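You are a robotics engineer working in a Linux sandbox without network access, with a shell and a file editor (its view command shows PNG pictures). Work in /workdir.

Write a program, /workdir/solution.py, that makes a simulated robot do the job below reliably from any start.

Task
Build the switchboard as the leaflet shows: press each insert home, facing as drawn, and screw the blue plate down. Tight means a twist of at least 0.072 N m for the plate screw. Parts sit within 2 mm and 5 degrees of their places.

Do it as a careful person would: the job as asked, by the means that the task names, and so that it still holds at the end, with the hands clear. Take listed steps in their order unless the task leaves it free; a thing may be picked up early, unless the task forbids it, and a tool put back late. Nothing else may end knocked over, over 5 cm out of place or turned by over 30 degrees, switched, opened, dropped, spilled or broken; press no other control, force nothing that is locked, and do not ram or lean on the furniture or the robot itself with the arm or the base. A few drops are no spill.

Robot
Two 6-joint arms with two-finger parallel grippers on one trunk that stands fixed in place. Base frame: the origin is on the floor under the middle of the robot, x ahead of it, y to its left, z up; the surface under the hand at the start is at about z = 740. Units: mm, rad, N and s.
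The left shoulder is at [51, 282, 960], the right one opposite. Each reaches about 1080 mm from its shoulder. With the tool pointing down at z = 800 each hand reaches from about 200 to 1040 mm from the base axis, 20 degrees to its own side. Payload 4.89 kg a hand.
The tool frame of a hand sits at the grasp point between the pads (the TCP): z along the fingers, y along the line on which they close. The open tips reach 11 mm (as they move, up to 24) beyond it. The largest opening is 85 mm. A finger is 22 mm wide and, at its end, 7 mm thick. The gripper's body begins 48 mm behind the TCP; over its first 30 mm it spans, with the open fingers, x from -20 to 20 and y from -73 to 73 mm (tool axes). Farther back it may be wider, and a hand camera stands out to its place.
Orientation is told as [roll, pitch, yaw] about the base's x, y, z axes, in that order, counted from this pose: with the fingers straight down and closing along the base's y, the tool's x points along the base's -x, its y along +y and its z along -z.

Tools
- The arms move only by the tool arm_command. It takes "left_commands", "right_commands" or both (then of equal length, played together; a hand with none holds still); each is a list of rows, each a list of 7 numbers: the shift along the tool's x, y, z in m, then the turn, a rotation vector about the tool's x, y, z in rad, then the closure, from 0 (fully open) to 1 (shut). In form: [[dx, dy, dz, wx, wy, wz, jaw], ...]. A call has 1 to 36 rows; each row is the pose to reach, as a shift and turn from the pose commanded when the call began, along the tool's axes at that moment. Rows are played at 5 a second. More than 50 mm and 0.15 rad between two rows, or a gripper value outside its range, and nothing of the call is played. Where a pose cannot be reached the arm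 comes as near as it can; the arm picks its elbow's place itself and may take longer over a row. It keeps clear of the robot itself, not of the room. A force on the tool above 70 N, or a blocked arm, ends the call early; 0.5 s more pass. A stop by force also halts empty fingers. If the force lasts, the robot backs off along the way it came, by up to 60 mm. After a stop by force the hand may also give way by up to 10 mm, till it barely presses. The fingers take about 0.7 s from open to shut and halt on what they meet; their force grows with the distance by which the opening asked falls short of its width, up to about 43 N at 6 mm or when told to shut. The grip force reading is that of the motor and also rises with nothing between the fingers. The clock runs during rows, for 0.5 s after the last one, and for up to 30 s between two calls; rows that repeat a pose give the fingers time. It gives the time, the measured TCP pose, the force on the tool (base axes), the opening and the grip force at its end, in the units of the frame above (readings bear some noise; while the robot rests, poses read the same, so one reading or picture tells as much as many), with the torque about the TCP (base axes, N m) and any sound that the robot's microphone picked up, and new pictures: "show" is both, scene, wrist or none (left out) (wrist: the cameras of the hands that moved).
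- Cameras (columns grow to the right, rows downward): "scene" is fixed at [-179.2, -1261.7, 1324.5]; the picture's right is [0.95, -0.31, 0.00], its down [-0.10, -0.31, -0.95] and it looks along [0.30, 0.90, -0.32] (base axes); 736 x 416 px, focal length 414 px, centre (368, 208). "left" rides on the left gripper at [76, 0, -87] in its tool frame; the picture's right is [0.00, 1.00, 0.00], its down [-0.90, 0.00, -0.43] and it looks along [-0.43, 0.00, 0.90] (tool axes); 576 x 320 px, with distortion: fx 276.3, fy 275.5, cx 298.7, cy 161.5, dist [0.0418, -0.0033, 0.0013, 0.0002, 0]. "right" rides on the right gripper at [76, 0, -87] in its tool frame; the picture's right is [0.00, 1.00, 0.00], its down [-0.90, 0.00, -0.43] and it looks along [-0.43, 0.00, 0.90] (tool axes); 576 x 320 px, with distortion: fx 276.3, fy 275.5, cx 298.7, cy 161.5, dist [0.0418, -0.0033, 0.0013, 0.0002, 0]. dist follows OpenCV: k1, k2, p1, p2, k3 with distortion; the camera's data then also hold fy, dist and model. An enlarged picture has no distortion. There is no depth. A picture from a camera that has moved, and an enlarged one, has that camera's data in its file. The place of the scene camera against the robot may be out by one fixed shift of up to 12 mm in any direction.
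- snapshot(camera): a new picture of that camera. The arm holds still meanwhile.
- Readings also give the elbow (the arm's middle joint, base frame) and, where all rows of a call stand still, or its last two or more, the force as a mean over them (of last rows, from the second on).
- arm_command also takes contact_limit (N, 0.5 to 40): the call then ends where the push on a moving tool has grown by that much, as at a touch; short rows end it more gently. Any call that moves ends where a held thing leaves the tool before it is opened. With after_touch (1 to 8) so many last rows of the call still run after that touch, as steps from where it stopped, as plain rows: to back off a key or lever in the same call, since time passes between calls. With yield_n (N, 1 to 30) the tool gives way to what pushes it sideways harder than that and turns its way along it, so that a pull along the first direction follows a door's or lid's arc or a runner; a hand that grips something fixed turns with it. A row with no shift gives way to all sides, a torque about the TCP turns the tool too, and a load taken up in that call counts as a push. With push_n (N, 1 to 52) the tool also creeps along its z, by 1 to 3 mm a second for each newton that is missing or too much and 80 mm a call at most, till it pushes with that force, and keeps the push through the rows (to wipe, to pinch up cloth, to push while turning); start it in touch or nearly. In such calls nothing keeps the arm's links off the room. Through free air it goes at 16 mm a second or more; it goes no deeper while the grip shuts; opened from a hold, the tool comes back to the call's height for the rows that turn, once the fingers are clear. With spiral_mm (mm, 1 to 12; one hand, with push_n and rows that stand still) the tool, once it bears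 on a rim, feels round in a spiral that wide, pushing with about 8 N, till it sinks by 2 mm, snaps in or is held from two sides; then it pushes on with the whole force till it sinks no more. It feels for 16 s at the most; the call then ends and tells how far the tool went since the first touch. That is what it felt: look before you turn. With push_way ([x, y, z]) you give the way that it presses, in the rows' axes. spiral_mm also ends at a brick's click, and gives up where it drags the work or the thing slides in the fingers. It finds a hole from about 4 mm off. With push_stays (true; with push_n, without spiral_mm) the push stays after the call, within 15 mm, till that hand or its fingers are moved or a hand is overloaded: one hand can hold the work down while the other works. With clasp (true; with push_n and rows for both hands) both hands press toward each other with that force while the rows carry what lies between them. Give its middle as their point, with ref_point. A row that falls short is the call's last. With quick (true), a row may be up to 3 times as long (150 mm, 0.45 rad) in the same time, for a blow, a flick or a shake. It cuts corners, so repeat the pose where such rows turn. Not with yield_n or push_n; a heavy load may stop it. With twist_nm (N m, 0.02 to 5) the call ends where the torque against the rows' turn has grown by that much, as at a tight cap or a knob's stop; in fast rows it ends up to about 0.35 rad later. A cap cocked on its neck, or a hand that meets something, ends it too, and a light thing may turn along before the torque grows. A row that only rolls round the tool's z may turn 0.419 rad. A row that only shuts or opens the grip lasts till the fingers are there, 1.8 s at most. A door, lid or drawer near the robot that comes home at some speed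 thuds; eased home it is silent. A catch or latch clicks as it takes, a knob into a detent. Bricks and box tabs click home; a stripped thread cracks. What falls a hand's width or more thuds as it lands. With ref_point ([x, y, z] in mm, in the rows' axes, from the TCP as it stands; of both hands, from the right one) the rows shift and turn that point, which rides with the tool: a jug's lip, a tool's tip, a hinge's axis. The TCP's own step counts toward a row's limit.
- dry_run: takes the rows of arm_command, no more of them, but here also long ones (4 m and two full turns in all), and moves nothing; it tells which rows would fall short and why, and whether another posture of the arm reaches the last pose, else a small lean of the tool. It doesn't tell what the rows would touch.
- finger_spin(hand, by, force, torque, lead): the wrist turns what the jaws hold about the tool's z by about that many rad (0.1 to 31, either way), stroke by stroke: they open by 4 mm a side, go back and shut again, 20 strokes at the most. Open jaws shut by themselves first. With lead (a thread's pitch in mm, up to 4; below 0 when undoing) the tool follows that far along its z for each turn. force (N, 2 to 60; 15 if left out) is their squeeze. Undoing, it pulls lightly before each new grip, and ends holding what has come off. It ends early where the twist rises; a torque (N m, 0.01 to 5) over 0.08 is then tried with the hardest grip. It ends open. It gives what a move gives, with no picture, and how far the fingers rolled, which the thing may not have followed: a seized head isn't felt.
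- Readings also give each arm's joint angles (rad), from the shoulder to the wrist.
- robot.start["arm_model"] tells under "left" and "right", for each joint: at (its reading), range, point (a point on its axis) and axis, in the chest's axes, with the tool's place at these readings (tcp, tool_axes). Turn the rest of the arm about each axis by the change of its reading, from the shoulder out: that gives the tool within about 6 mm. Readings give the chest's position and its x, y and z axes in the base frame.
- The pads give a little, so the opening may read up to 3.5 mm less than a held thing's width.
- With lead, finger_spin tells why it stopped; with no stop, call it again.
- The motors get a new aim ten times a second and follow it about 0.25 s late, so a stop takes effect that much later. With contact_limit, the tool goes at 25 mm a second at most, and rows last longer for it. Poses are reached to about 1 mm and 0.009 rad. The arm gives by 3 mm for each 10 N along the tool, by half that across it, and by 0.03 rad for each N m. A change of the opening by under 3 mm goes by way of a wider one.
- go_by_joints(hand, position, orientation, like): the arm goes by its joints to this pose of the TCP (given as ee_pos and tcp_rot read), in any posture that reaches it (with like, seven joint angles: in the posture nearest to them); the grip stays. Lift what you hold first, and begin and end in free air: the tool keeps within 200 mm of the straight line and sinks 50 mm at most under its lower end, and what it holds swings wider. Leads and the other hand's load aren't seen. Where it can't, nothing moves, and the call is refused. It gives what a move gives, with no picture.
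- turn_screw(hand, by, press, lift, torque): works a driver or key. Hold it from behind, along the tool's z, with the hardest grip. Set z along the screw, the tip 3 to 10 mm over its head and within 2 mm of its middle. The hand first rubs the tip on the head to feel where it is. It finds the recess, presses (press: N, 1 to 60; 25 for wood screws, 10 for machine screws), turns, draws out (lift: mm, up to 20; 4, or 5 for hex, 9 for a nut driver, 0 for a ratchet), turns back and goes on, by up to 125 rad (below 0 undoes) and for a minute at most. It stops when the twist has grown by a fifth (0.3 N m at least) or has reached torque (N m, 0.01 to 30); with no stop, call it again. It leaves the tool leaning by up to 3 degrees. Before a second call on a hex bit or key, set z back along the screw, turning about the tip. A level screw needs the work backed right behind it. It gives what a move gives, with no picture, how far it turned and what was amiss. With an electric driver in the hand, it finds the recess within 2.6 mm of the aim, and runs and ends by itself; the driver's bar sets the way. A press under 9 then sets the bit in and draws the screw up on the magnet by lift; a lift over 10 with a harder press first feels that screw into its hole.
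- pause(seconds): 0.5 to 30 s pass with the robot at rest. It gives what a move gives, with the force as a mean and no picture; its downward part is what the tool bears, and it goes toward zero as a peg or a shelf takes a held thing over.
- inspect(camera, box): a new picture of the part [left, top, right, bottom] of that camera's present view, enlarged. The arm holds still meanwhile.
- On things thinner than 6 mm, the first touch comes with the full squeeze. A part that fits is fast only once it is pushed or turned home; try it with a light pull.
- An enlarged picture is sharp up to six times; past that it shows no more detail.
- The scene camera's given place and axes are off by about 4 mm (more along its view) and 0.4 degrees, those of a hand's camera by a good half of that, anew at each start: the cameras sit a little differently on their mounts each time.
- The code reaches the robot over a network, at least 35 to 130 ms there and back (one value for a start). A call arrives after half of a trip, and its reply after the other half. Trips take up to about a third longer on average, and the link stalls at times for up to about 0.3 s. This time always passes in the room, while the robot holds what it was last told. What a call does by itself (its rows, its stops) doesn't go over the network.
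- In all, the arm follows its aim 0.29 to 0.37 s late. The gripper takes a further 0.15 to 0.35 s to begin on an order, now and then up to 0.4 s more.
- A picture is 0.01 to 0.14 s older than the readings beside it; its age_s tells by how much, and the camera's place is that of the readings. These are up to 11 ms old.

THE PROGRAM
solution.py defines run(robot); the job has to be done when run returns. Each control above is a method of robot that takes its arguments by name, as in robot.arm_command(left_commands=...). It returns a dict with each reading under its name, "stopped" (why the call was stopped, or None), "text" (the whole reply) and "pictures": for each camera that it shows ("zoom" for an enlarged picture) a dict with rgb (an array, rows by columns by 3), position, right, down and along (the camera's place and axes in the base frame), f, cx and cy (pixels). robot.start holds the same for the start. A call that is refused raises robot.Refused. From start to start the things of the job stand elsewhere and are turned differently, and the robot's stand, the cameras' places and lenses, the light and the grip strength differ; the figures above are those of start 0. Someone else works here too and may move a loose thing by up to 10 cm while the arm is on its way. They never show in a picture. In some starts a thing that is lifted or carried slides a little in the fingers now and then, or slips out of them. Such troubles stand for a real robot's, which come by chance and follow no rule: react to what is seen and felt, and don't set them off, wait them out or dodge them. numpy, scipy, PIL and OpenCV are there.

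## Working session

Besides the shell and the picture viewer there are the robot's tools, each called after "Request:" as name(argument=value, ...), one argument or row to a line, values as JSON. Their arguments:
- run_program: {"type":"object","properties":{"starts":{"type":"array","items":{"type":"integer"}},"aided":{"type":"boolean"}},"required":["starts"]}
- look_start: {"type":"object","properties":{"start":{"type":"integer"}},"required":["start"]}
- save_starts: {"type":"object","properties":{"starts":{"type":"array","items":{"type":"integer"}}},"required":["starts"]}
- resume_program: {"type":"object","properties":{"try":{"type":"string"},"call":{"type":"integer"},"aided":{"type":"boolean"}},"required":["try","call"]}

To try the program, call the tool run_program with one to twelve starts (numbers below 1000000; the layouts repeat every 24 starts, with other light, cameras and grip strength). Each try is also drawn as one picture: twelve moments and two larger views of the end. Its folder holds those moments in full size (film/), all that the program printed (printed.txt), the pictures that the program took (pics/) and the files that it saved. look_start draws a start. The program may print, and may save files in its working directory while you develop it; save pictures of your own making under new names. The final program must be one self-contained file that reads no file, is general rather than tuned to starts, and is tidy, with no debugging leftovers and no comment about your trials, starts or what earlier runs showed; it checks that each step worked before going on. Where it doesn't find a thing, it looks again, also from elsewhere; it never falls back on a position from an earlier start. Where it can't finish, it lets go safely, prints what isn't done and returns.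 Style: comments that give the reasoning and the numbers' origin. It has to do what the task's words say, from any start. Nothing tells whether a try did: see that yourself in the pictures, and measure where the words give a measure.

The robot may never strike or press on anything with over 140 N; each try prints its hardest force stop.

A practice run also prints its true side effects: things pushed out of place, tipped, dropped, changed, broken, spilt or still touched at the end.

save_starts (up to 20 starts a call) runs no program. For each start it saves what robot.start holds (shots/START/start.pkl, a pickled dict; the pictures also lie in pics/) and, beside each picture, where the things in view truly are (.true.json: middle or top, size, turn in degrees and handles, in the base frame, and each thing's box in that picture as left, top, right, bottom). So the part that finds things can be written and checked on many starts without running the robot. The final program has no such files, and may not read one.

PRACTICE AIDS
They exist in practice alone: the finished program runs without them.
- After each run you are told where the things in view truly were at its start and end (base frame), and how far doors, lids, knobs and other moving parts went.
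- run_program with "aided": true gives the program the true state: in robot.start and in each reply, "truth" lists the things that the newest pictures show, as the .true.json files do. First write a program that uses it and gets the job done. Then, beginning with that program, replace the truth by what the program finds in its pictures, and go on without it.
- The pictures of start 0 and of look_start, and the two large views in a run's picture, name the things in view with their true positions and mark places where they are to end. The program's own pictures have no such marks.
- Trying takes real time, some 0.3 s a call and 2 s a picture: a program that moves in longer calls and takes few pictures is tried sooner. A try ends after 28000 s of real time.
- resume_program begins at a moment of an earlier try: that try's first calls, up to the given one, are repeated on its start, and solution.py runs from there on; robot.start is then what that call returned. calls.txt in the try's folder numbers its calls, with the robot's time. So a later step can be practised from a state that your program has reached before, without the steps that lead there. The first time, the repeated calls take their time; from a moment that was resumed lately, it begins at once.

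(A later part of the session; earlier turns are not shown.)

```bash
cd /workdir && wc -l src/*.py dev/*.py && cat src/10_basics.py src/20_shapes.py
```

```text
    69 src/10_basics.py
   260 src/20_shapes.py
   185 src/30_vision.py
   244 src/35_search.py
    75 src/37_bench.py
   260 src/40_arm.py
   266 src/42_place.py
   176 src/45_plan.py
   382 src/50_job.py
  1961 dev/S.py
    59 dev/core1.py
    44 dev/dbg.py
    37 dev/lib0.py
    18 dev/m1.py
    18 dev/m2.py
    59 dev/m3.py
    33 dev/m4.py
    10 dev/mont.py
    20 dev/t1.py
    20 dev/t10.py
     9 dev/t11.py
    15 dev/t12.py
    20 dev/t13.py
    16 dev/t14.py
    13 dev/t15.py
    34 dev/t16.py
    20 dev/t17.py
    11 dev/t18.py
    23 dev/t19.py
    17 dev/t2.py
    20 dev/t3.py
     7 dev/t4.py
    11 dev/t5.py
    39 dev/t6.py
    11 dev/t7.py
    16 dev/t8.py
    19 dev/t9.py
    81 dev/wrap.py
    14 dev/x1.py
    64 dev/x10.py
    51 dev/x11.py
    20 dev/x2.py
    22 dev/x3.py
    64 dev/x4.py
    43 dev/x4h.py
    35 dev/x5.py
    85 dev/x6.py
    61 dev/x7.py
    54 dev/x8.py
    24 dev/x9.py
  5115 total
"""Builds the switchboard of the leaflet: twelve inserts, the blue plate and its four screws.

Units are mm, rad, N and s.  A pose is a 4 x 4 matrix.  A thing's own frame has its origin in
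the middle of its underside, z up, and y toward the side that the leaflet draws at the top.
"""
import collections
import functools
import itertools
import math

import cv2
import numpy as np
from scipy.ndimage import gaussian_filter1d
from scipy.optimize import least_squares
from scipy.spatial.transform import Rotation

TABLE = 740.0                                   # height of the bench, as the task gives it
UP = np.array([0.0, 0.0, 1.0])


# ------------------------------------------------------------------------------------ poses

def shift(x=0.0, y=0.0, z=0.0):
    pose = np.eye(4)
    pose[:3, 3] = x, y, z
    return pose


def turn(x=0.0, y=0.0, z=0.0):
    """The turn by a rotation vector."""
    pose = np.eye(4)
    pose[:3, :3] = cv2.Rodrigues(np.array([x, y, z], float))[0]
    return pose


def inverse(pose):
    return np.linalg.inv(pose)


def carry(pose, points):
    return np.asarray(points, float) @ pose[:3, :3].T + pose[:3, 3]


def rotation_of(pose):
    return Rotation.from_matrix(pose[:3, :3]).as_rotvec()


def yaw_of(pose):
    return math.atan2(-pose[0, 1], pose[1, 1])


def wrap(angle):
    return (angle + math.pi) % (2 * math.pi) - math.pi


def norm(vector):
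    return float(np.linalg.norm(vector))


def gap(a, b):
    """Distance and angle between two poses."""
    return norm(a[:3, 3] - b[:3, 3]), norm(rotation_of(inverse(a) @ b))


def on_table(x, y, yaw=0.0):
    return shift(x, y, TABLE) @ turn(z=yaw)


DOWN = np.diag([-1.0, 1.0, -1.0, 1.0])          # the tool with roll, pitch and yaw at 0


# ----------------------------------------------------------------------------------- shapes

# Colours as a camera shows them, as a share of the bare bench's colour.
BENCH = (1.0, 1.0, 1.0)
CREAM = (1.07, 1.06, 1.02)
WHITE = (1.07, 1.07, 1.08)
BLACK = (0.27, 0.26, 0.28)
HOLE = (0.2, 0.19, 0.19)
GREY = (0.46, 0.46, 0.52)
STEEL = (0.55, 0.55, 0.57)
CHROME = (0.85, 0.85, 0.87)
RED = (0.9, 0.35, 0.35)
GREEN = (0.35, 0.79, 0.42)
BLUE = (0.42, 0.52, 0.88)
SKY = (0.39, 0.72, 0.98)
WOOD = (0.64, 0.44, 0.35)
BRASS = (1.1, 0.9, 0.4)
SIDE_LIGHT = 0.69                               # an upright face against one that looks up


class Shape:
    """A thing as coloured blocks and upright rods, with points along their edges."""

    def __init__(self, name, size, spacing=2.5, facings=1):
        self.name, self.size = name, np.array(size, float)
        self.spacing = spacing                  # between edge points
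        self.facings = facings                  # 2 if it looks the same after half a turn
        self.blocks, self.rods = np.zeros((0, 9)), np.zeros((0, 8))
        self.points, self.tangents = np.zeros((0, 3)), np.zeros((0, 3))

    def add_edge(self, points, tangents):
        self.points = np.vstack([self.points, points])
        self.tangents = np.vstack([self.tangents, np.broadcast_to(tangents, points.shape)])

    def block(self, x, y, width, length, bottom, top, colour, edges=True):
        low = np.array([x - width / 2, y - length / 2, bottom])
        high = np.array([x + width / 2, y + length / 2, top])
        self.blocks = np.vstack([self.blocks, [*low, *high, *colour]])
        flat = top - bottom < 0.5               # a print has one outline, not two
        for axis in range((2 if flat else 3) if edges else 0):
            count = max(4 if flat else 1, round((high - low)[axis] / self.spacing))
            ends = [(low[k],) if k == axis else (top,) if flat and k == 2 else (low[k], high[k])
                    for k in range(3)]
            for start in itertools.product(*ends):
                steps = (np.arange(count) + 0.5) / count * (high - low)[axis]
                self.add_edge(start + np.outer(steps, np.eye(3)[axis]), np.eye(3)[axis])
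        return self

    def rod(self, x, y, radius, bottom, top, colour):
        self.rods = np.vstack([self.rods, [x, y, radius, bottom, top, *colour]])
        angle = np.linspace(0, 2 * math.pi, max(12, round(7 * radius / self.spacing)), False)
        c, s = np.cos(angle), np.sin(angle)
        for z in (top,) if top - bottom < 0.5 else (bottom, top):
            self.add_edge(np.c_[x + radius * c, y + radius * s, z + 0 * c], np.c_[-s, c, 0 * c])
        return self

    def outline(self, eye):
        """Edge points and their directions, with the flanks of the rods as seen from eye."""
        points, tangents = [self.points], [self.tangents]
        for x, y, radius, bottom, top in self.rods[:, :5]:
            distance = math.hypot(eye[0] - x, eye[1] - y)
            if top - bottom > 2 and distance > 2 * radius:
                z = np.arange(bottom + 0.8, top - 0.5, self.spacing / 2)
                for side in (-1, 1):
                    a = math.atan2(eye[1] - y, eye[0] - x) + side * math.acos(radius / distance)
                    points.append(np.outer(z, UP) + [x + radius * math.cos(a),
                                                     y + radius * math.sin(a), 0])
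                    tangents.append(np.tile(UP, (len(z), 1)))
        return np.vstack(points), np.vstack(tangents)

    def cast(self, eye, rays, up):
        """How far each ray (own frame) goes till it meets the thing, and the colour there."""
        rays = np.where(abs(rays) < 1e-9, 1e-9, rays)
        depths, lights = [], []
        if len(self.blocks):
            enter, leave, rise = -np.inf, np.inf, 0.0
            for axis in range(3):
                a = (self.blocks[:, axis] - eye[axis]) / rays[:, axis, None]
                b = (self.blocks[:, axis + 3] - eye[axis]) / rays[:, axis, None]
                near = np.minimum(a, b)
                rise = np.where(near > enter, -np.sign(rays[:, axis, None]) * up[axis], rise)
                enter, leave = np.maximum(enter, near), np.minimum(leave, np.maximum(a, b))
            depths.append(np.where((enter < leave) & (enter > 0), enter, np.inf))
            lights.append(rise)
        if len(self.rods):
            x, y, radius, bottom, top = self.rods[:, :5].T
            dx, dy, dz = rays.T[:, :, None]
            level = dx * dx + dy * dy
            abreast = ((x - eye[0]) * dx + (y - eye[1]) * dy) / level
            inside = abreast ** 2 - ((x - eye[0]) ** 2 + (y - eye[1]) ** 2 - radius ** 2) / level
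            half = np.sqrt(np.maximum(inside, 0))
            a, b = (bottom - eye[2]) / dz, (top - eye[2]) / dz
            enter = np.maximum(abreast - half, np.minimum(a, b))
            leave = np.minimum(abreast + half, np.maximum(a, b))
            depths.append(np.where((enter < leave) & (enter > 0), enter, np.inf))
            lights.append(np.where(enter > abreast - half, -np.sign(dz) * up[2], 0.0))
        depths, lights = np.hstack(depths), np.hstack(lights)
        first, index = depths.argmin(1), np.arange(len(rays))
        light = SIDE_LIGHT + (1 - SIDE_LIGHT) * np.clip(lights[index, first], 0, 1)
        colours = np.vstack([self.blocks[:, 6:], self.rods[:, 5:]])
        return depths[index, first], colours[first] * light[:, None]


def middle(shape, pose):
    return carry(pose, [0, 0, shape.size[2] / 2])


def corners(shape, pose):
    half = shape.size / 2
    return carry(pose, list(itertools.product((-half[0], half[0]), (-half[1], half[1]),
                                              (0, shape.size[2]))))


# All sizes below were measured in enlarged pictures taken from several sides.
WIDE, NARROW = 44.6, 21.6                       # an insert's footprint: WIDE long, either across
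FOOT, CAP = 14.0, 30.0                          # tops of its dark foot and of its cap
PRINT = 0.002                                   # thickness given to a print or a painted hole


def insert_shape(name, width, height, colour, facings=1):
    shape = Shape(name, (width, WIDE, height), facings=facings)
    shape.block(0, 0, width, WIDE, 0, FOOT, BLACK)
    return shape.block(0, 0, width, WIDE, FOOT, CAP, colour) if colour else shape


def socket_shape():
    shape = insert_shape("socket", WIDE, CAP, CREAM)
    for x, y, radius in (0, 10.8, 3.8), (-9.4, -9.5, 2.85), (9.4, -9.5, 2.85):
        shape.rod(x, y, radius, CAP, CAP + PRINT, HOLE)
    return shape


def regulator_shape():
    shape = insert_shape("regulator", WIDE, 39, CREAM).rod(0, 0, 11.2, CAP, 39, GREY)
    return shape.block(0, 5.6, 3.0, 10.0, 39, 39 + PRINT, WHITE)


def switch_shape(name, colour, mark):
    # The rocker slopes, so only the top of its raised end is modelled, for the mark.
    shape = insert_shape(name, NARROW, 34, colour)
    shape.block(0, 12, 18, 12, 33, 33.2, colour, False)
    return shape.block(0, 13, 12, 5, 33.2, 33.2 + PRINT, mark)


def lamp_shape():
    return insert_shape("pilot lamp", NARROW, 32, CREAM, 2).block(0, 0, 13, 26, CAP, 31.6, GREEN)


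def outlet_shape():
    shape = insert_shape("charging outlet", NARROW, CAP, BLACK, 2)
    for y in -10, 10:
        shape.block(0, y, 14, 6.5, CAP, CAP + PRINT, WHITE)
        shape.block(0, y, 12.4, 4.8, CAP, CAP + 2 * PRINT, BLACK, False)
        shape.block(0, y, 11, 2, CAP, CAP + 3 * PRINT, BLUE, False)
    return shape


FUSE_FLOOR = 18.0                               # the floor of the fuse base's pocket


def fuse_base_shape():
    shape = insert_shape("fuse base", NARROW, CAP, None, 2)
    shape.block(0, 0, NARROW, WIDE, FOOT, FUSE_FLOOR, CREAM)
    shape.block(0, 0, 15, 33, FUSE_FLOOR, FUSE_FLOOR + PRINT, np.multiply(CREAM, 0.64), False)
    for side in -1, 1:
        shape.block(side * 9.1, 0, 3.4, WIDE, FUSE_FLOOR, CAP, CREAM)
        shape.block(0, side * 19.35, NARROW, 5.9, FUSE_FLOOR, CAP, CREAM)
    return shape


def bridge_shape():
    shape = Shape("fuse bridge", (14, 32, 24), 2.0, 2).block(0, 0, 13.8, 31.8, 0, 24, WHITE)
    return shape.block(0, 0, 5, 26, 24, 24 + PRINT, BLUE)


SHANK, HEAD = 16.0, 4.3                         # lengths of an M5 plate screw


def screw_shape():
    shape = Shape("screw", (9, 9, SHANK + HEAD), 1.2)
    shape.rod(0, 0, 2.5, 0.4, SHANK, STEEL).rod(0, 0, 4.5, SHANK, SHANK + HEAD - 0.8, CHROME)
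    shape.rod(0, 0, 3.7, SHANK + HEAD - 0.4, SHANK + HEAD, WHITE)
    return shape.rod(0, 0, 2.85, SHANK + HEAD, SHANK + HEAD + PRINT, STEEL)


RIM, FLOOR, BAY_TOP = 34.0, 14.0, 25.0          # heights in the base: frame, bay floor, bay walls
ROW = 34.0                                      # the two rows lie at y = +ROW and -ROW
WIDE_BAYS = [(x, ROW) for x in (-78, -26, 26, 78)]
NARROW_BAYS = [(x, -ROW) for x in range(-87, 88, 29)]
HOLES = [(-114, -66), (114, 66), (114, -66), (-114, 66)]        # crosswise, as one tightens them


def base_shape():
    shape = Shape("base", (244, 148, RIM), 5.0)
    shape.block(0, 0, 212, 122, 0, FLOOR, BLACK, False)
    for side in -1, 1:
        shape.block(0, side * 67.5, 244, 13, 0, RIM, WOOD)
        shape.block(side * 114, 0, 16, 148, 0, RIM, WOOD)
    for x, y in HOLES:
        shape.rod(x, y, 2.4, RIM, RIM + PRINT, HOLE)
    for bays, width in (WIDE_BAYS, WIDE), (NARROW_BAYS, NARROW):
        row = bays[0][1]
        for side in -1, 1:
            for x, _ in bays:
                shape.block(x, row + side * 11, width, 3.9, FLOOR, FLOOR + PRINT, BRASS)
            shape.block(0, row + side * 24, 204, 3, FLOOR, BAY_TOP, BLACK, False)
        pitch = bays[1][0] - bays[0][0]
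        for x in np.arange(len(bays) + 1) * pitch + bays[0][0] - pitch / 2:
            shape.block(x, row, pitch - width - 0.6, 45, FLOOR, BAY_TOP - 1, BLACK, False)
    return shape


SHEET, RIB, RIB_TOP = 3.0, 7.0, 12.0            # the plate's thickness; its rib's width and top


def plate_shape():
    shape = Shape("plate", (244, 148, RIB_TOP), 5.0)
    shape.block(0, 0, 240, 21.6, 0, SHEET, SKY).block(0, 0, 150, RIB, SHEET, RIB_TOP, SKY)
    for side in -1, 1:
        shape.block(0, side * 65.6, 244, 16.8, 0, SHEET, SKY)
    for bays, window in (WIDE_BAYS, 46.4), (NARROW_BAYS, 23.4):
        sides = [-122] + [x + k * window / 2 for x, _ in bays for k in (-1, 1)] + [122]
        for left, right in zip(sides[::2], sides[1::2]):
            shape.block((left + right) / 2, bays[0][1], right - left, 68, 0, SHEET, SKY)
    for x, y in HOLES:
        shape.rod(x, y, 2.9, SHEET, SHEET + PRINT, (0.6, 0.6, 0.6))
    return shape


SOCKET, REGULATOR, FUSE_BASE = socket_shape(), regulator_shape(), fuse_base_shape()
MAIN_SWITCH = switch_shape("main switch", RED, WHITE)
SWITCH = switch_shape("cream switch", CREAM, RED)
LAMP, OUTLET, BRIDGE, SCREW = lamp_shape(), outlet_shape(), bridge_shape(), screw_shape()
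BASE, PLATE = base_shape(), plate_shape()

# The leaflet's steps 2 to 6 in their order: each insert with its seat in the base's frame.
INSERTS = [(shape, shift(*bay, FLOOR)) for shape, bay in zip(
    [SOCKET, SOCKET, SOCKET, REGULATOR,
     FUSE_BASE, MAIN_SWITCH, SWITCH, SWITCH, SWITCH, LAMP, OUTLET], WIDE_BAYS + NARROW_BAYS)]
INSERTS.append((BRIDGE, shift(*NARROW_BAYS[0], FLOOR + FUSE_FLOOR)))


def tip_depth(opening):
    """How far the finger tips reach beyond the TCP (felt on the bench at these openings)."""
    return float(np.interp(opening, [0, 13, 25, 42, 55, 68, 85],
                           [23.9, 24.2, 24.0, 22.2, 19.8, 16.8, 10.9]))


def finger_shape(opening):
    """The fingers and their links in the tool's frame, for what they hide in a picture."""
    shape, tip = Shape("fingers", (40, 240, 0)), tip_depth(opening)
    # Each piece: from and to (back from the tip), its width, and how far it stands out.
    for front, back, width, out in ((-0.5, 20, 23, 8), (20, 38, 24, 15), (38, 55, 28, 31),
                                    (55, 80, 40, 33)):
        for side in -1, 1:
            shape.block(0, side * (opening + out - 1) / 2, width, out + 1, tip - back,
                        tip - front, BLACK, False)
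    return shape
```

```bash
cd /workdir && cat src/30_vision.py src/35_search.py
```

```text
# ----------------------------------------------------------------------------------- vision

class View:
    """A picture without distortion, the camera's pose, and what the hand hides in it."""

    def __init__(self, picture, in_hand):
        self.rgb = picture["rgb"].astype(np.float32)
        self.height, self.width = self.rgb.shape[:2]
        self.f, self.centre = picture["f"], np.array([picture["cx"], picture["cy"]])
        self.stated = camera_pose(picture)
        self.in_hand = in_hand                  # shapes, with their poses in the tool's frame

    def place(self, camera, tool):
        self.camera, self.tool = camera, tool
        self.blinds = [(shape, tool @ pose) for shape, pose in self.in_hand]
        return self

    def pixels(self, points):
        local = (points - self.camera[:3, 3]) @ self.camera[:3, :3]
        return self.centre + self.f * local[..., :2] / np.maximum(local[..., 2:], 1.0)

    def rays(self, pixels):
        local = np.c_[(pixels - self.centre) / self.f, np.ones(len(pixels))]
        return local @ self.camera[:3, :3].T / np.linalg.norm(local, axis=1)[:, None]

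    def inside(self, pixels, margin=2):
        size = np.array([self.width, self.height])
        return ((pixels > margin) & (pixels < size - 1 - margin)).all(-1)

    def colours(self, pixels):
        return cv2.remap(self.rgb, pixels.astype(np.float32), None, cv2.INTER_LINEAR,
                         borderMode=cv2.BORDER_REPLICATE)

    def scale(self, point):
        """Pixels to the mm at that point."""
        return self.f / max((point - self.camera[:3, 3]) @ self.camera[:3, 2], 1.0)


def camera_pose(picture):
    axes = np.array([picture["right"], picture["down"], picture["along"]], float).T
    pose = shift(*picture["position"])
    pose[:3, :3] = Rotation.from_matrix(axes).as_matrix()
    return pose


def render(scene, eye, rays):
    """Depth and colour along rays through a scene, which is a list of (shape, pose)."""
    depth, colour = np.full(len(rays), np.inf), np.tile(BENCH, (len(rays), 1))
    for shape, pose in scene:
        line = middle(shape, pose) - eye
        near = np.flatnonzero((rays @ line) ** 2 > line @ line - norm(shape.size) ** 2 / 4)
        if len(near):
            far, shade = shape.cast(carry(inverse(pose), eye), rays[near] @ pose[:3, :3],
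                                    pose[2, :3])
            nearer = far < depth[near]
            depth[near[nearer]], colour[near[nearer]] = far[nearer], shade[nearer]
    return depth, colour


class Edges:
    """The edges of a thing that a view should show, and the picture's slope across each.

    The step of colour that the model gives for an edge picks that edge out from shadows and
    from its neighbours, which step another way.
    """

    STEP = 0.5                                  # px between samples across an edge

    def __init__(self, view, shape, pose, reach, others=()):
        eye = view.camera[:3, 3]
        points, tangents = shape.outline(carry(inverse(pose), eye))
        shown = view.inside(view.pixels(carry(pose, points)))
        points, tangents = points[shown], tangents[shown]
        world = carry(pose, points)
        at = view.pixels(world)
        along = view.pixels(carry(pose, points + 0.1 * tangents)) - at
        along /= np.linalg.norm(along, axis=1)[:, None] + 1e-9
        across = along[:, ::-1] * [-1, 1]
        # Rays right beside the edge tell whether it shows; rays 1.5 px off, whether it stands
        # clear of other edges.
        probes = np.vstack([at + k * across for k in (-0.05, 0.05, -1.5, 1.5)])
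        depth, colour = render([(shape, pose), *others, *view.blinds], eye, view.rays(probes))
        depth, colour = depth.reshape(4, -1), colour.reshape(4, -1, 3)
        step, wider = colour[1] - colour[0], colour[3] - colour[2]
        strength = np.linalg.norm(step, axis=1)
        keep = ((depth[:2].min(0) > np.linalg.norm(world - eye, axis=1) - 0.7) & (strength > 0.3)
                & (np.linalg.norm(step - wider, axis=1) < 0.5 * strength))
        # Turn each normal toward the brighter side, so that one number takes up the blur's bias.
        bright = np.where(step[keep].sum(1) > 0, 1.0, -1.0)[:, None]
        self.view, self.points, self.at = view, points[keep], at[keep]
        self.across = across[keep] * bright
        # A step that only comes from shading may vanish in other light, so it counts for less.
        self.trust = np.minimum(strength[keep], 1.0) ** 2
        self.reach = max(2.0, reach * view.scale(pose[:3, 3]))
        self.offsets = np.arange(-round(self.reach) - 3, round(self.reach) + 3.1, self.STEP)
        self.slope = np.zeros((len(self.at), len(self.offsets)))
        if len(self.at):
            line = self.at[:, None] + self.offsets[:, None] * self.across[:, None]
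            seen = sum(view.colours(line + k * along[keep, None]) for k in (-1, 0, 1)) / 3
            profile = (seen * (step[keep] * bright / strength[keep, None])[:, None]).sum(2)
            self.slope = gaussian_filter1d(profile, 1.8, axis=1, order=1) / self.STEP

    def match(self):
        """Picks for each edge the steepest slope near where it should be."""
        slope, offsets = self.slope, self.offsets[1:-1]
        middle = slope[:, 1:-1]
        peak = (middle >= slope[:, :-2]) & (middle > slope[:, 2:]) & (abs(offsets) <= self.reach)
        worth = np.where(peak, middle * np.exp(-(offsets / self.reach) ** 2), 0)
        best, index = worth.argmax(1) + 1, np.arange(len(slope))
        a, b, c = (slope[index, best + k] for k in (-1, 0, 1))
        offset = self.offsets[best] + self.STEP * (a - c) / (2 * np.minimum(a - 2 * b + c, -1e-6))
        self.found = self.at + np.clip(offset, -99, 99)[:, None] * self.across
        # Grain gives slopes up to about 3 grey levels a pixel; from 15 on an edge is plain.
        self.weight = np.where(worth.max(1) > 0, np.clip((b - 3) / 12, 0, 1), 0) * self.trust
        return self

    def misses(self, pose):
        return ((self.view.pixels(carry(pose, self.points)) - self.found) * self.across).sum(1)


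def nudged(pose, change, axes, pivot):
    """The pose shifted along and turned about the given axes, through the point pivot."""
    return (shift(*(pivot + axes @ change[:3])) @ turn(*(axes @ change[3:6]))
            @ shift(*-pivot) @ pose)


def sweep(views, shape, pose, reach, swing, others=()):
    """Tries a grid of shifts and turns on the bench; gives the pose with the most edges met."""
    edges = [Edges(view, shape, pose, 1.5 * reach + swing * shape.size.max() / 2, others)
             for view in views]
    pivot, steps = middle(shape, pose), np.linspace(-reach, reach, 21)
    turns = np.linspace(-swing, swing, 9) if swing else [0.0]
    grid = np.array(list(itertools.product(steps, steps, turns)))
    votes = np.zeros(len(grid))
    for edge in edges:
        if len(edge.at):
            moves = []
            for change in np.eye(6)[[0, 1, 5]] * 0.01:
                moved = carry(nudged(pose, change, np.eye(3), pivot), edge.points)
                moves.append(((edge.view.pixels(moved) - edge.at) * edge.across).sum(1) / 0.01)
            blur = max(1.0, reach / 20 * edge.view.scale(pose[:3, 3]) / edge.STEP)
            worth = gaussian_filter1d(edge.slope.clip(-10, 25), blur, axis=1) * edge.trust[:, None]
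            column = np.rint((grid @ np.array(moves) - edge.offsets[0]) / edge.STEP).astype(int)
            votes += worth[np.arange(len(worth)), column.clip(0, worth.shape[1] - 1)].sum(1)
    x, y, yaw = grid[votes.argmax()] * votes.any()
    return nudged(pose, np.array([x, y, 0, 0, 0, yaw]), np.eye(3), pivot)


def fit(views, shape, pose, freedom, reaches=(2.5, 1.2, 0.6), others=(), axes=np.eye(3),
        judge=np.mean):
    """Lays a shape's edges on those in the views.  Gives its pose and a grade.

    freedom is how far it is expected to be off, along and about the axes.  The grade is what
    judge makes of two shares of edges met: that of its marks and that of its outline.
    """
    start, pivot = pose, middle(shape, pose)
    freedom = np.append(freedom, 0.3)           # last: the blur's bias in px
    change = np.zeros(7)
    for reach in reaches:
        edges = [Edges(view, shape, pose, reach, others).match() for view in views]
        weight = np.concatenate([[]] + [edge.weight for edge in edges])
        if weight.sum() < 2:
            return pose, 0.0

        def misses(change):
            moved = nudged(start, change * freedom, axes, pivot)
            return np.concatenate([edge.misses(moved) for edge in edges]) - change[6] * freedom[6]

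        slack = max(0.5, edges[0].reach / 5)
        for _ in range(4):                      # Gauss-Newton, with Cauchy weights against strays
            miss = misses(change)
            slopes = np.array([misses(change + 1e-3 * e) - miss for e in np.eye(7)]).T / 1e-3
            weighted = slopes.T * weight / (1 + (miss / slack) ** 2)
            change -= np.linalg.solve(weighted @ slopes + np.eye(7), weighted @ miss + change)
        pose = nudged(start, change * freedom, axes, pivot)
    trust, points = (np.concatenate([getattr(edge, name) for edge in edges])
                     for name in ("trust", "points"))
    close = np.concatenate([np.full(len(edge.at), max(1.0, 0.55 * edge.view.scale(pivot)))
                            for edge in edges])
    met = (abs(misses(change)) < close) & (weight > 0.15 * trust)
    marks = (abs(points[:, :2]) < shape.size[:2] / 2 - 1.2).all(1)
    return pose, judge([(trust[part] @ met[part] + 1.2) / (trust[part].sum() + 2)
                        for part in (marks, ~marks)])


# ----------------------------------------------------------------------------------- search

def bench_colour(rgb):
    """The bare bench's colour at each pixel: the smoothed mean of the bright, plain pixels."""
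    small = cv2.resize(rgb, None, fx=0.25, fy=0.25, interpolation=cv2.INTER_AREA)
    light = small.min(2)
    field = np.median(small[light >= 0.7 * np.percentile(light, 90)], 0)
    for spread in 0.3, 0.2:
        ratio = np.log((small + 1) / (field + 1))
        plain = (abs(ratio.mean(2)) < spread) & (np.ptp(ratio, axis=2) < 0.08)
        weight = plain.astype(np.float32)
        field = ((cv2.GaussianBlur(small * weight[..., None], (0, 0), 12) + 0.01 * field)
                 / (cv2.GaussianBlur(weight, (0, 0), 12)[..., None] + 0.01))
    return cv2.resize(field.astype(np.float32), rgb.shape[1::-1]) + 1


def tones(colours):
    """Colours in units where 1 is a plain difference: 35 % in brightness, or 15 % in hue."""
    logs = np.log(np.asarray(colours, np.float32) + 0.15)
    light = logs.mean(-1, keepdims=True)
    return (logs - light) / 0.15 + light / 0.6


def mismatch(seen, meant):
    """From 0 for like tones up to 1, so that no odd pixel outweighs the others.  Blur and glare
    pale a strong colour, so it may be off by 0.4 of its own distance from the bench's."""
    off, strength = seen - meant, meant - PLAIN
    square = np.einsum("...k,...k", off, off)
    return square / (square + 1 + 0.16 * np.einsum("...k,...k", strength, strength))


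PLAIN = tones(BENCH)
FAR = 1e4                                       # the depth where nothing known is in the way


class Evidence:
    """What a view shows beyond the things whose places are known."""

    def __init__(self, view, scene):
        self.view, self.eye = view, view.camera[:3, 3]
        pixels = np.mgrid[0.5:view.height:2, 0.5:view.width:2].transpose(1, 2, 0)[..., ::-1]
        rays = view.rays(pixels.reshape(-1, 2))
        depth, colour, hand = (
            cv2.resize(layer.reshape(*pixels.shape[:2], -1).astype(np.float32),
                       (view.width, view.height), interpolation=cv2.INTER_NEAREST)
            for layer in (*render(scene, self.eye, rays), render(view.blinds, self.eye, rays)[0]))
        # The hand is drawn only roughly, so it is taken to hide 6 px more all round.
        self.depth = np.minimum(depth, cv2.erode(np.minimum(hand, FAR), np.ones((13, 13))))
        tone = tones(view.rgb / bench_colour(view.rgb))
        colour = cv2.GaussianBlur(colour, (0, 0), 1.0)
        # What is known may lie in a soft shadow, and be 2 px off.
        shaded = tones(0.8 * colour)
        self.odd = np.min([mismatch(tone, tones(colour))]
                          + [mismatch(tone, np.roll(shaded, step, (0, 1)))
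                             for step in ((0, 0), (2, 0), (-2, 0), (0, 2), (0, -2))], 0)
        self.news = (tone - tones(colour)) * np.where(depth < FAR, self.odd ** 2, 1)[..., None]
        self.layers = np.dstack([tone, self.odd])

    def read(self, layer, points, within=5.0):
        """A layer's values at points of the room, and which points nothing known hides."""
        pixels = self.view.pixels(points).astype(np.float32)
        depth = cv2.remap(self.depth, pixels, None, cv2.INTER_NEAREST)
        distance = np.sqrt(np.einsum("...k,...k", points - self.eye, points - self.eye))
        return (cv2.remap(layer, pixels, None, cv2.INTER_LINEAR),
                (depth > distance - within) & self.view.inside(pixels))


def grid_of(low, high, step, level):
    y, x = np.mgrid[low[1]:high[1] + step / 2:step, low[0]:high[0] + step / 2:step]
    return np.dstack([x, y, np.full(x.shape, level)])


def scan(evidence, shape, way, low, high, count, allowed=lambda spots: True):
    """Tries a shape, resting that way, at every place and heading between low and high.

    The views are laid over each other at the height of its top, and compared with the shape
    drawn likewise.  Gives the best poses, each with its correlation.
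    """
    box = corners(shape, way)
    step, level = min(shape.size.max() / 24, 4.0), box[:, 2].max()
    if shape is SCREW:                          # its dark shank shows better than its head
        step, level = 1.2, box[:, 2].mean()
    pad = math.ceil((np.linalg.norm(box[:, :2], axis=1).max() + 7) / step)
    margin = np.full(2, pad * step)
    spots = grid_of(-margin, margin, step, level)
    drawn = 0
    for angle in np.arange(6) * math.pi / 3:
        eye = np.append(180 * heading(angle), level + 360)
        rays = (spots - eye).reshape(-1, 3)
        colour = render([(shape, way)], eye, rays / np.linalg.norm(rays, axis=1)[:, None])[1]
        drawn += tones(cv2.GaussianBlur(colour.reshape(spots.shape), (0, 0), 0.8)) / 6
    window = (abs(spots[..., :2]) < box[:, :2].max(0) + 6).all(2).astype(np.float32)

    spots = grid_of(low - margin, high + margin, step, level)
    picture, seen = np.zeros(spots.shape, np.float32), np.zeros(spots.shape[:2], np.float32)
    for item in evidence:
        news, free = item.read(item.news, spots)
        weight = free * (400 / np.linalg.norm(spots - item.eye, axis=2)) ** 4    # near is sharp
        picture += weight[..., None] * news
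        seen += weight
    picture /= seen[..., None] + 0.05
    layers = [*cv2.split(picture), (picture ** 2).sum(2)]

    facings = shape.facings if abs(way[2, 2]) > 0.9 else 1
    yaws = np.arange(0, 2 * math.pi / facings, min(math.pi / 18, 12 / shape.size.max()))
    scores = []
    for yaw in yaws[:1] if shape is SCREW and way[2, 2] > 0.9 else yaws:
        spin = cv2.getRotationMatrix2D((pad, pad), -math.degrees(yaw), 1)
        mask, model = (cv2.warpAffine(layer, spin, window.shape, borderMode=cv2.BORDER_REPLICATE)
                       for layer in (window, drawn))
        mask /= mask.sum()
        model -= np.tensordot(mask, model, 2)
        *means, square = (cv2.matchTemplate(layer, mask, cv2.TM_CCORR) for layer in layers)
        shared = cv2.matchTemplate(picture, model * mask[..., None], cv2.TM_CCORR)
        scores.append(2 * shared / (square - sum(mean ** 2 for mean in means)
                                    + (mask[..., None] * model ** 2).sum()))
    best, found = np.max(scores, 0) * allowed(spots[pad:-pad, pad:-pad]), []
    while len(found) < count and best.max() > 0.25:
        i, j = np.unravel_index(best.argmax(), best.shape)
        yaw = yaws[np.argmax([score[i, j] for score in scores])]
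        found.append((shift(*spots[i + pad, j + pad, :2]) @ turn(z=yaw) @ way, best[i, j]))
        cv2.circle(best, (int(j), int(i)), round(0.45 * shape.size.max() / step), 0, -1)
    return found


@functools.lru_cache(None)
def samples(shape):
    """Patches of a shape's surface: places, normals, tones when level and upright, and areas."""
    step = math.sqrt(shape.size @ np.roll(shape.size, 1)) / 18          # about 650 patches
    centre, rows = shape.size * UP / 2, []
    for axis, side in itertools.product(range(3), (-1, 1)):
        normal, u, v = np.roll(np.diag(shape.size), -axis, 0)
        normal = side * normal / shape.size[axis]
        counts = np.array([max(2, round(norm(edge) / step)) for edge in (u, v)])
        shares = (np.array(list(np.ndindex(*counts))) + 0.5) / counts - 0.5
        eye = centre + 1e5 * normal
        rays = (centre + shares @ [u, v] - eye) / 1e5
        depths, colours = shape.cast(eye, rays, normal)
        rows += [[*(eye + ray * depth), *normal, *tones(colour), *tones(colour * SIDE_LIGHT),
                  norm(u) * norm(v) / counts.prod()]
                 for ray, depth, colour in zip(rays, depths, colours) if depth < np.inf]
    rows = np.array(rows, np.float32)
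    # Small marks tell the shapes apart, so a rare colour counts for more.
    _, colour, count = np.unique(rows[:, 6:9], axis=0, return_inverse=True, return_counts=True)
    rows[:, 12] *= np.minimum(np.sqrt(count.max() / count), 4)[colour.ravel()]
    return np.split(rows, [3, 6, 9, 12], 1)


def gains(evidence, shape, poses):
    """For many poses: how much of what is odd in the views the shape's patches would explain."""
    points, normals, level, upright, area = samples(shape)
    poses = poses.astype(np.float32)
    spots = points @ poses[:, :3, :3].transpose(0, 2, 1) + poses[:, None, :3, 3]
    meant = upright + np.clip(poses[:, 2, :3] @ normals.T, 0, 1)[..., None] * (level - upright)
    total = 0
    for item in evidence:
        layers, free = item.read(item.layers, spots, 3.0)
        sight = np.einsum("nk,nkj->nj", item.eye - poses[:, :3, 3], poses[:, :3, :3])
        facing = np.maximum(sight @ normals.T, 0) / np.linalg.norm(sight, axis=1)[:, None]
        total += ((layers[..., 3] - mismatch(layers[..., :3], meant)) * facing * free) @ area[:, 0]
    return total


def breed(evidence, shape, spots, chance):
    """Finds a thing that may lie anyhow on others, near one of the spots.

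    Of many random poses the best ones, no two alike, are kept and varied ever less.
    """
    size, centre = shape.size.max(), shift(z=shape.size[2] / 2)
    ways = np.array(resting(shape)) @ centre
    poses = ways[chance.integers(len(ways), size=3000)]
    spin = Rotation.from_rotvec(np.outer(chance.uniform(-math.pi, math.pi, len(poses)), UP))
    poses[:, :3, :3] = spin.as_matrix() @ poses[:, :3, :3]
    poses[:, :3, 3] += spots[chance.integers(len(spots), size=len(poses))]
    for vary, count in zip(np.geomspace(1, 0.08, 12), np.geomspace(50, 5, 12)):
        noise = vary * chance.normal(size=(len(poses), 6))
        noise[::30] = 0
        poses[:, :3, 3] += noise[:, :3] * size / 8
        noise[:, 3:] *= min(0.3, 15 / size)
        poses[:, :3, :3] = Rotation.from_rotvec(noise[:, 3:]).as_matrix() @ poses[:, :3, :3]
        rest, best = poses[np.argsort(-gains(evidence, shape, poses @ inverse(centre)))], []
        while len(rest) and len(best) < count:
            best.append(rest[0])
            rest = rest[(np.linalg.norm((rest - rest[0])[:, :3, 3], axis=1) > size / 3)
                        | (np.einsum("nij,ij->n", rest[:, :3, :3], rest[0, :3, :3]) < 2.6)]
        poses = np.repeat(best, 30, 0)
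    return list(best @ inverse(centre))


def resting(shape):
    """The ways that a shape can rest on a level face, over the origin; the first is upright."""
    if shape in (BASE, PLATE):
        return [np.eye(4)]
    if shape is SCREW:                          # it lies on the rims of its head and of its tip
        return [np.eye(4), shift(z=3.7) @ turn(y=math.pi / 2 - 0.15) @ shift(z=-shape.size[2] / 2)]
    size = np.minimum(shape.size, [99, 99, CAP])
    turns = [np.eye(4), turn(y=math.pi / 2), turn(x=math.pi / 2), turn(y=math.pi)]
    return [shift(z=abs(way[2, :3]) @ size / 2) @ way @ shift(z=-size[2] / 2) for way in turns]


def twins(shape, pose):
    """The pose, and those in which the shape fills the same room but shows other marks."""
    if shape is SCREW:
        return [pose]
    count = (4 if shape.size[0] == shape.size[1] else 2) // shape.facings
    poses = [pose @ turn(z=2 * math.pi * k / count) for k in range(count)]
    if pose[2, 2] < 0.7:
        poses += [pose @ shift(z=min(shape.size[2], CAP)) @ turn(y=math.pi) for pose in poses]
    return poses


def tilt_of(pose):
    return math.acos(min(1.0, pose[2, 2]))


def is_level(shape, pose):
    """Whether a pose is one of those in which a thing rests on the bench itself."""
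    return any(abs(way[2, 3] + TABLE - pose[2, 3]) < 5 and abs(way[2, 2] - pose[2, 2]) < 1e-6
               for way in resting(shape))


def leeway(shape, pose, loose=False):
    """How far a thing may be off its pose.  One view tells the distance of a small thing only
    to 2 mm, so its height and tilt are kept unless it is to be fitted loose."""
    spin = 0.0 if shape is SCREW and tilt_of(pose) < 0.1 else 1.0
    if loose:
        return 30, 30, 6, 0.2, 0.2, spin
    return 30, 30, 0.7 if shape in (BASE, PLATE) else 0.05, 0, 0, spin


def recognise(views, shape, pose, others, reach):
    """Fits a shape near a pose, in all the ways that it may face.  Gives pose and grade.

    The inserts share their outlines, so the grade is that of the marks where it is less.
    """
    views = [view for view in views if view.inside(view.pixels(middle(shape, pose)))]
    loose = len(views) > 1 and not is_level(shape, pose)
    freedom = leeway(shape, pose, loose)
    swing = freedom[5] * min(0.2, 2 * reach / shape.size.max())
    return max((fit(views, shape, sweep(views, shape, twin, reach, swing, others), freedom,
                    (4, 2.5, 1.2, 0.6)[not loose:], others, judge=min)
                for twin in twins(shape, pose)), key=lambda result: result[1])
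```

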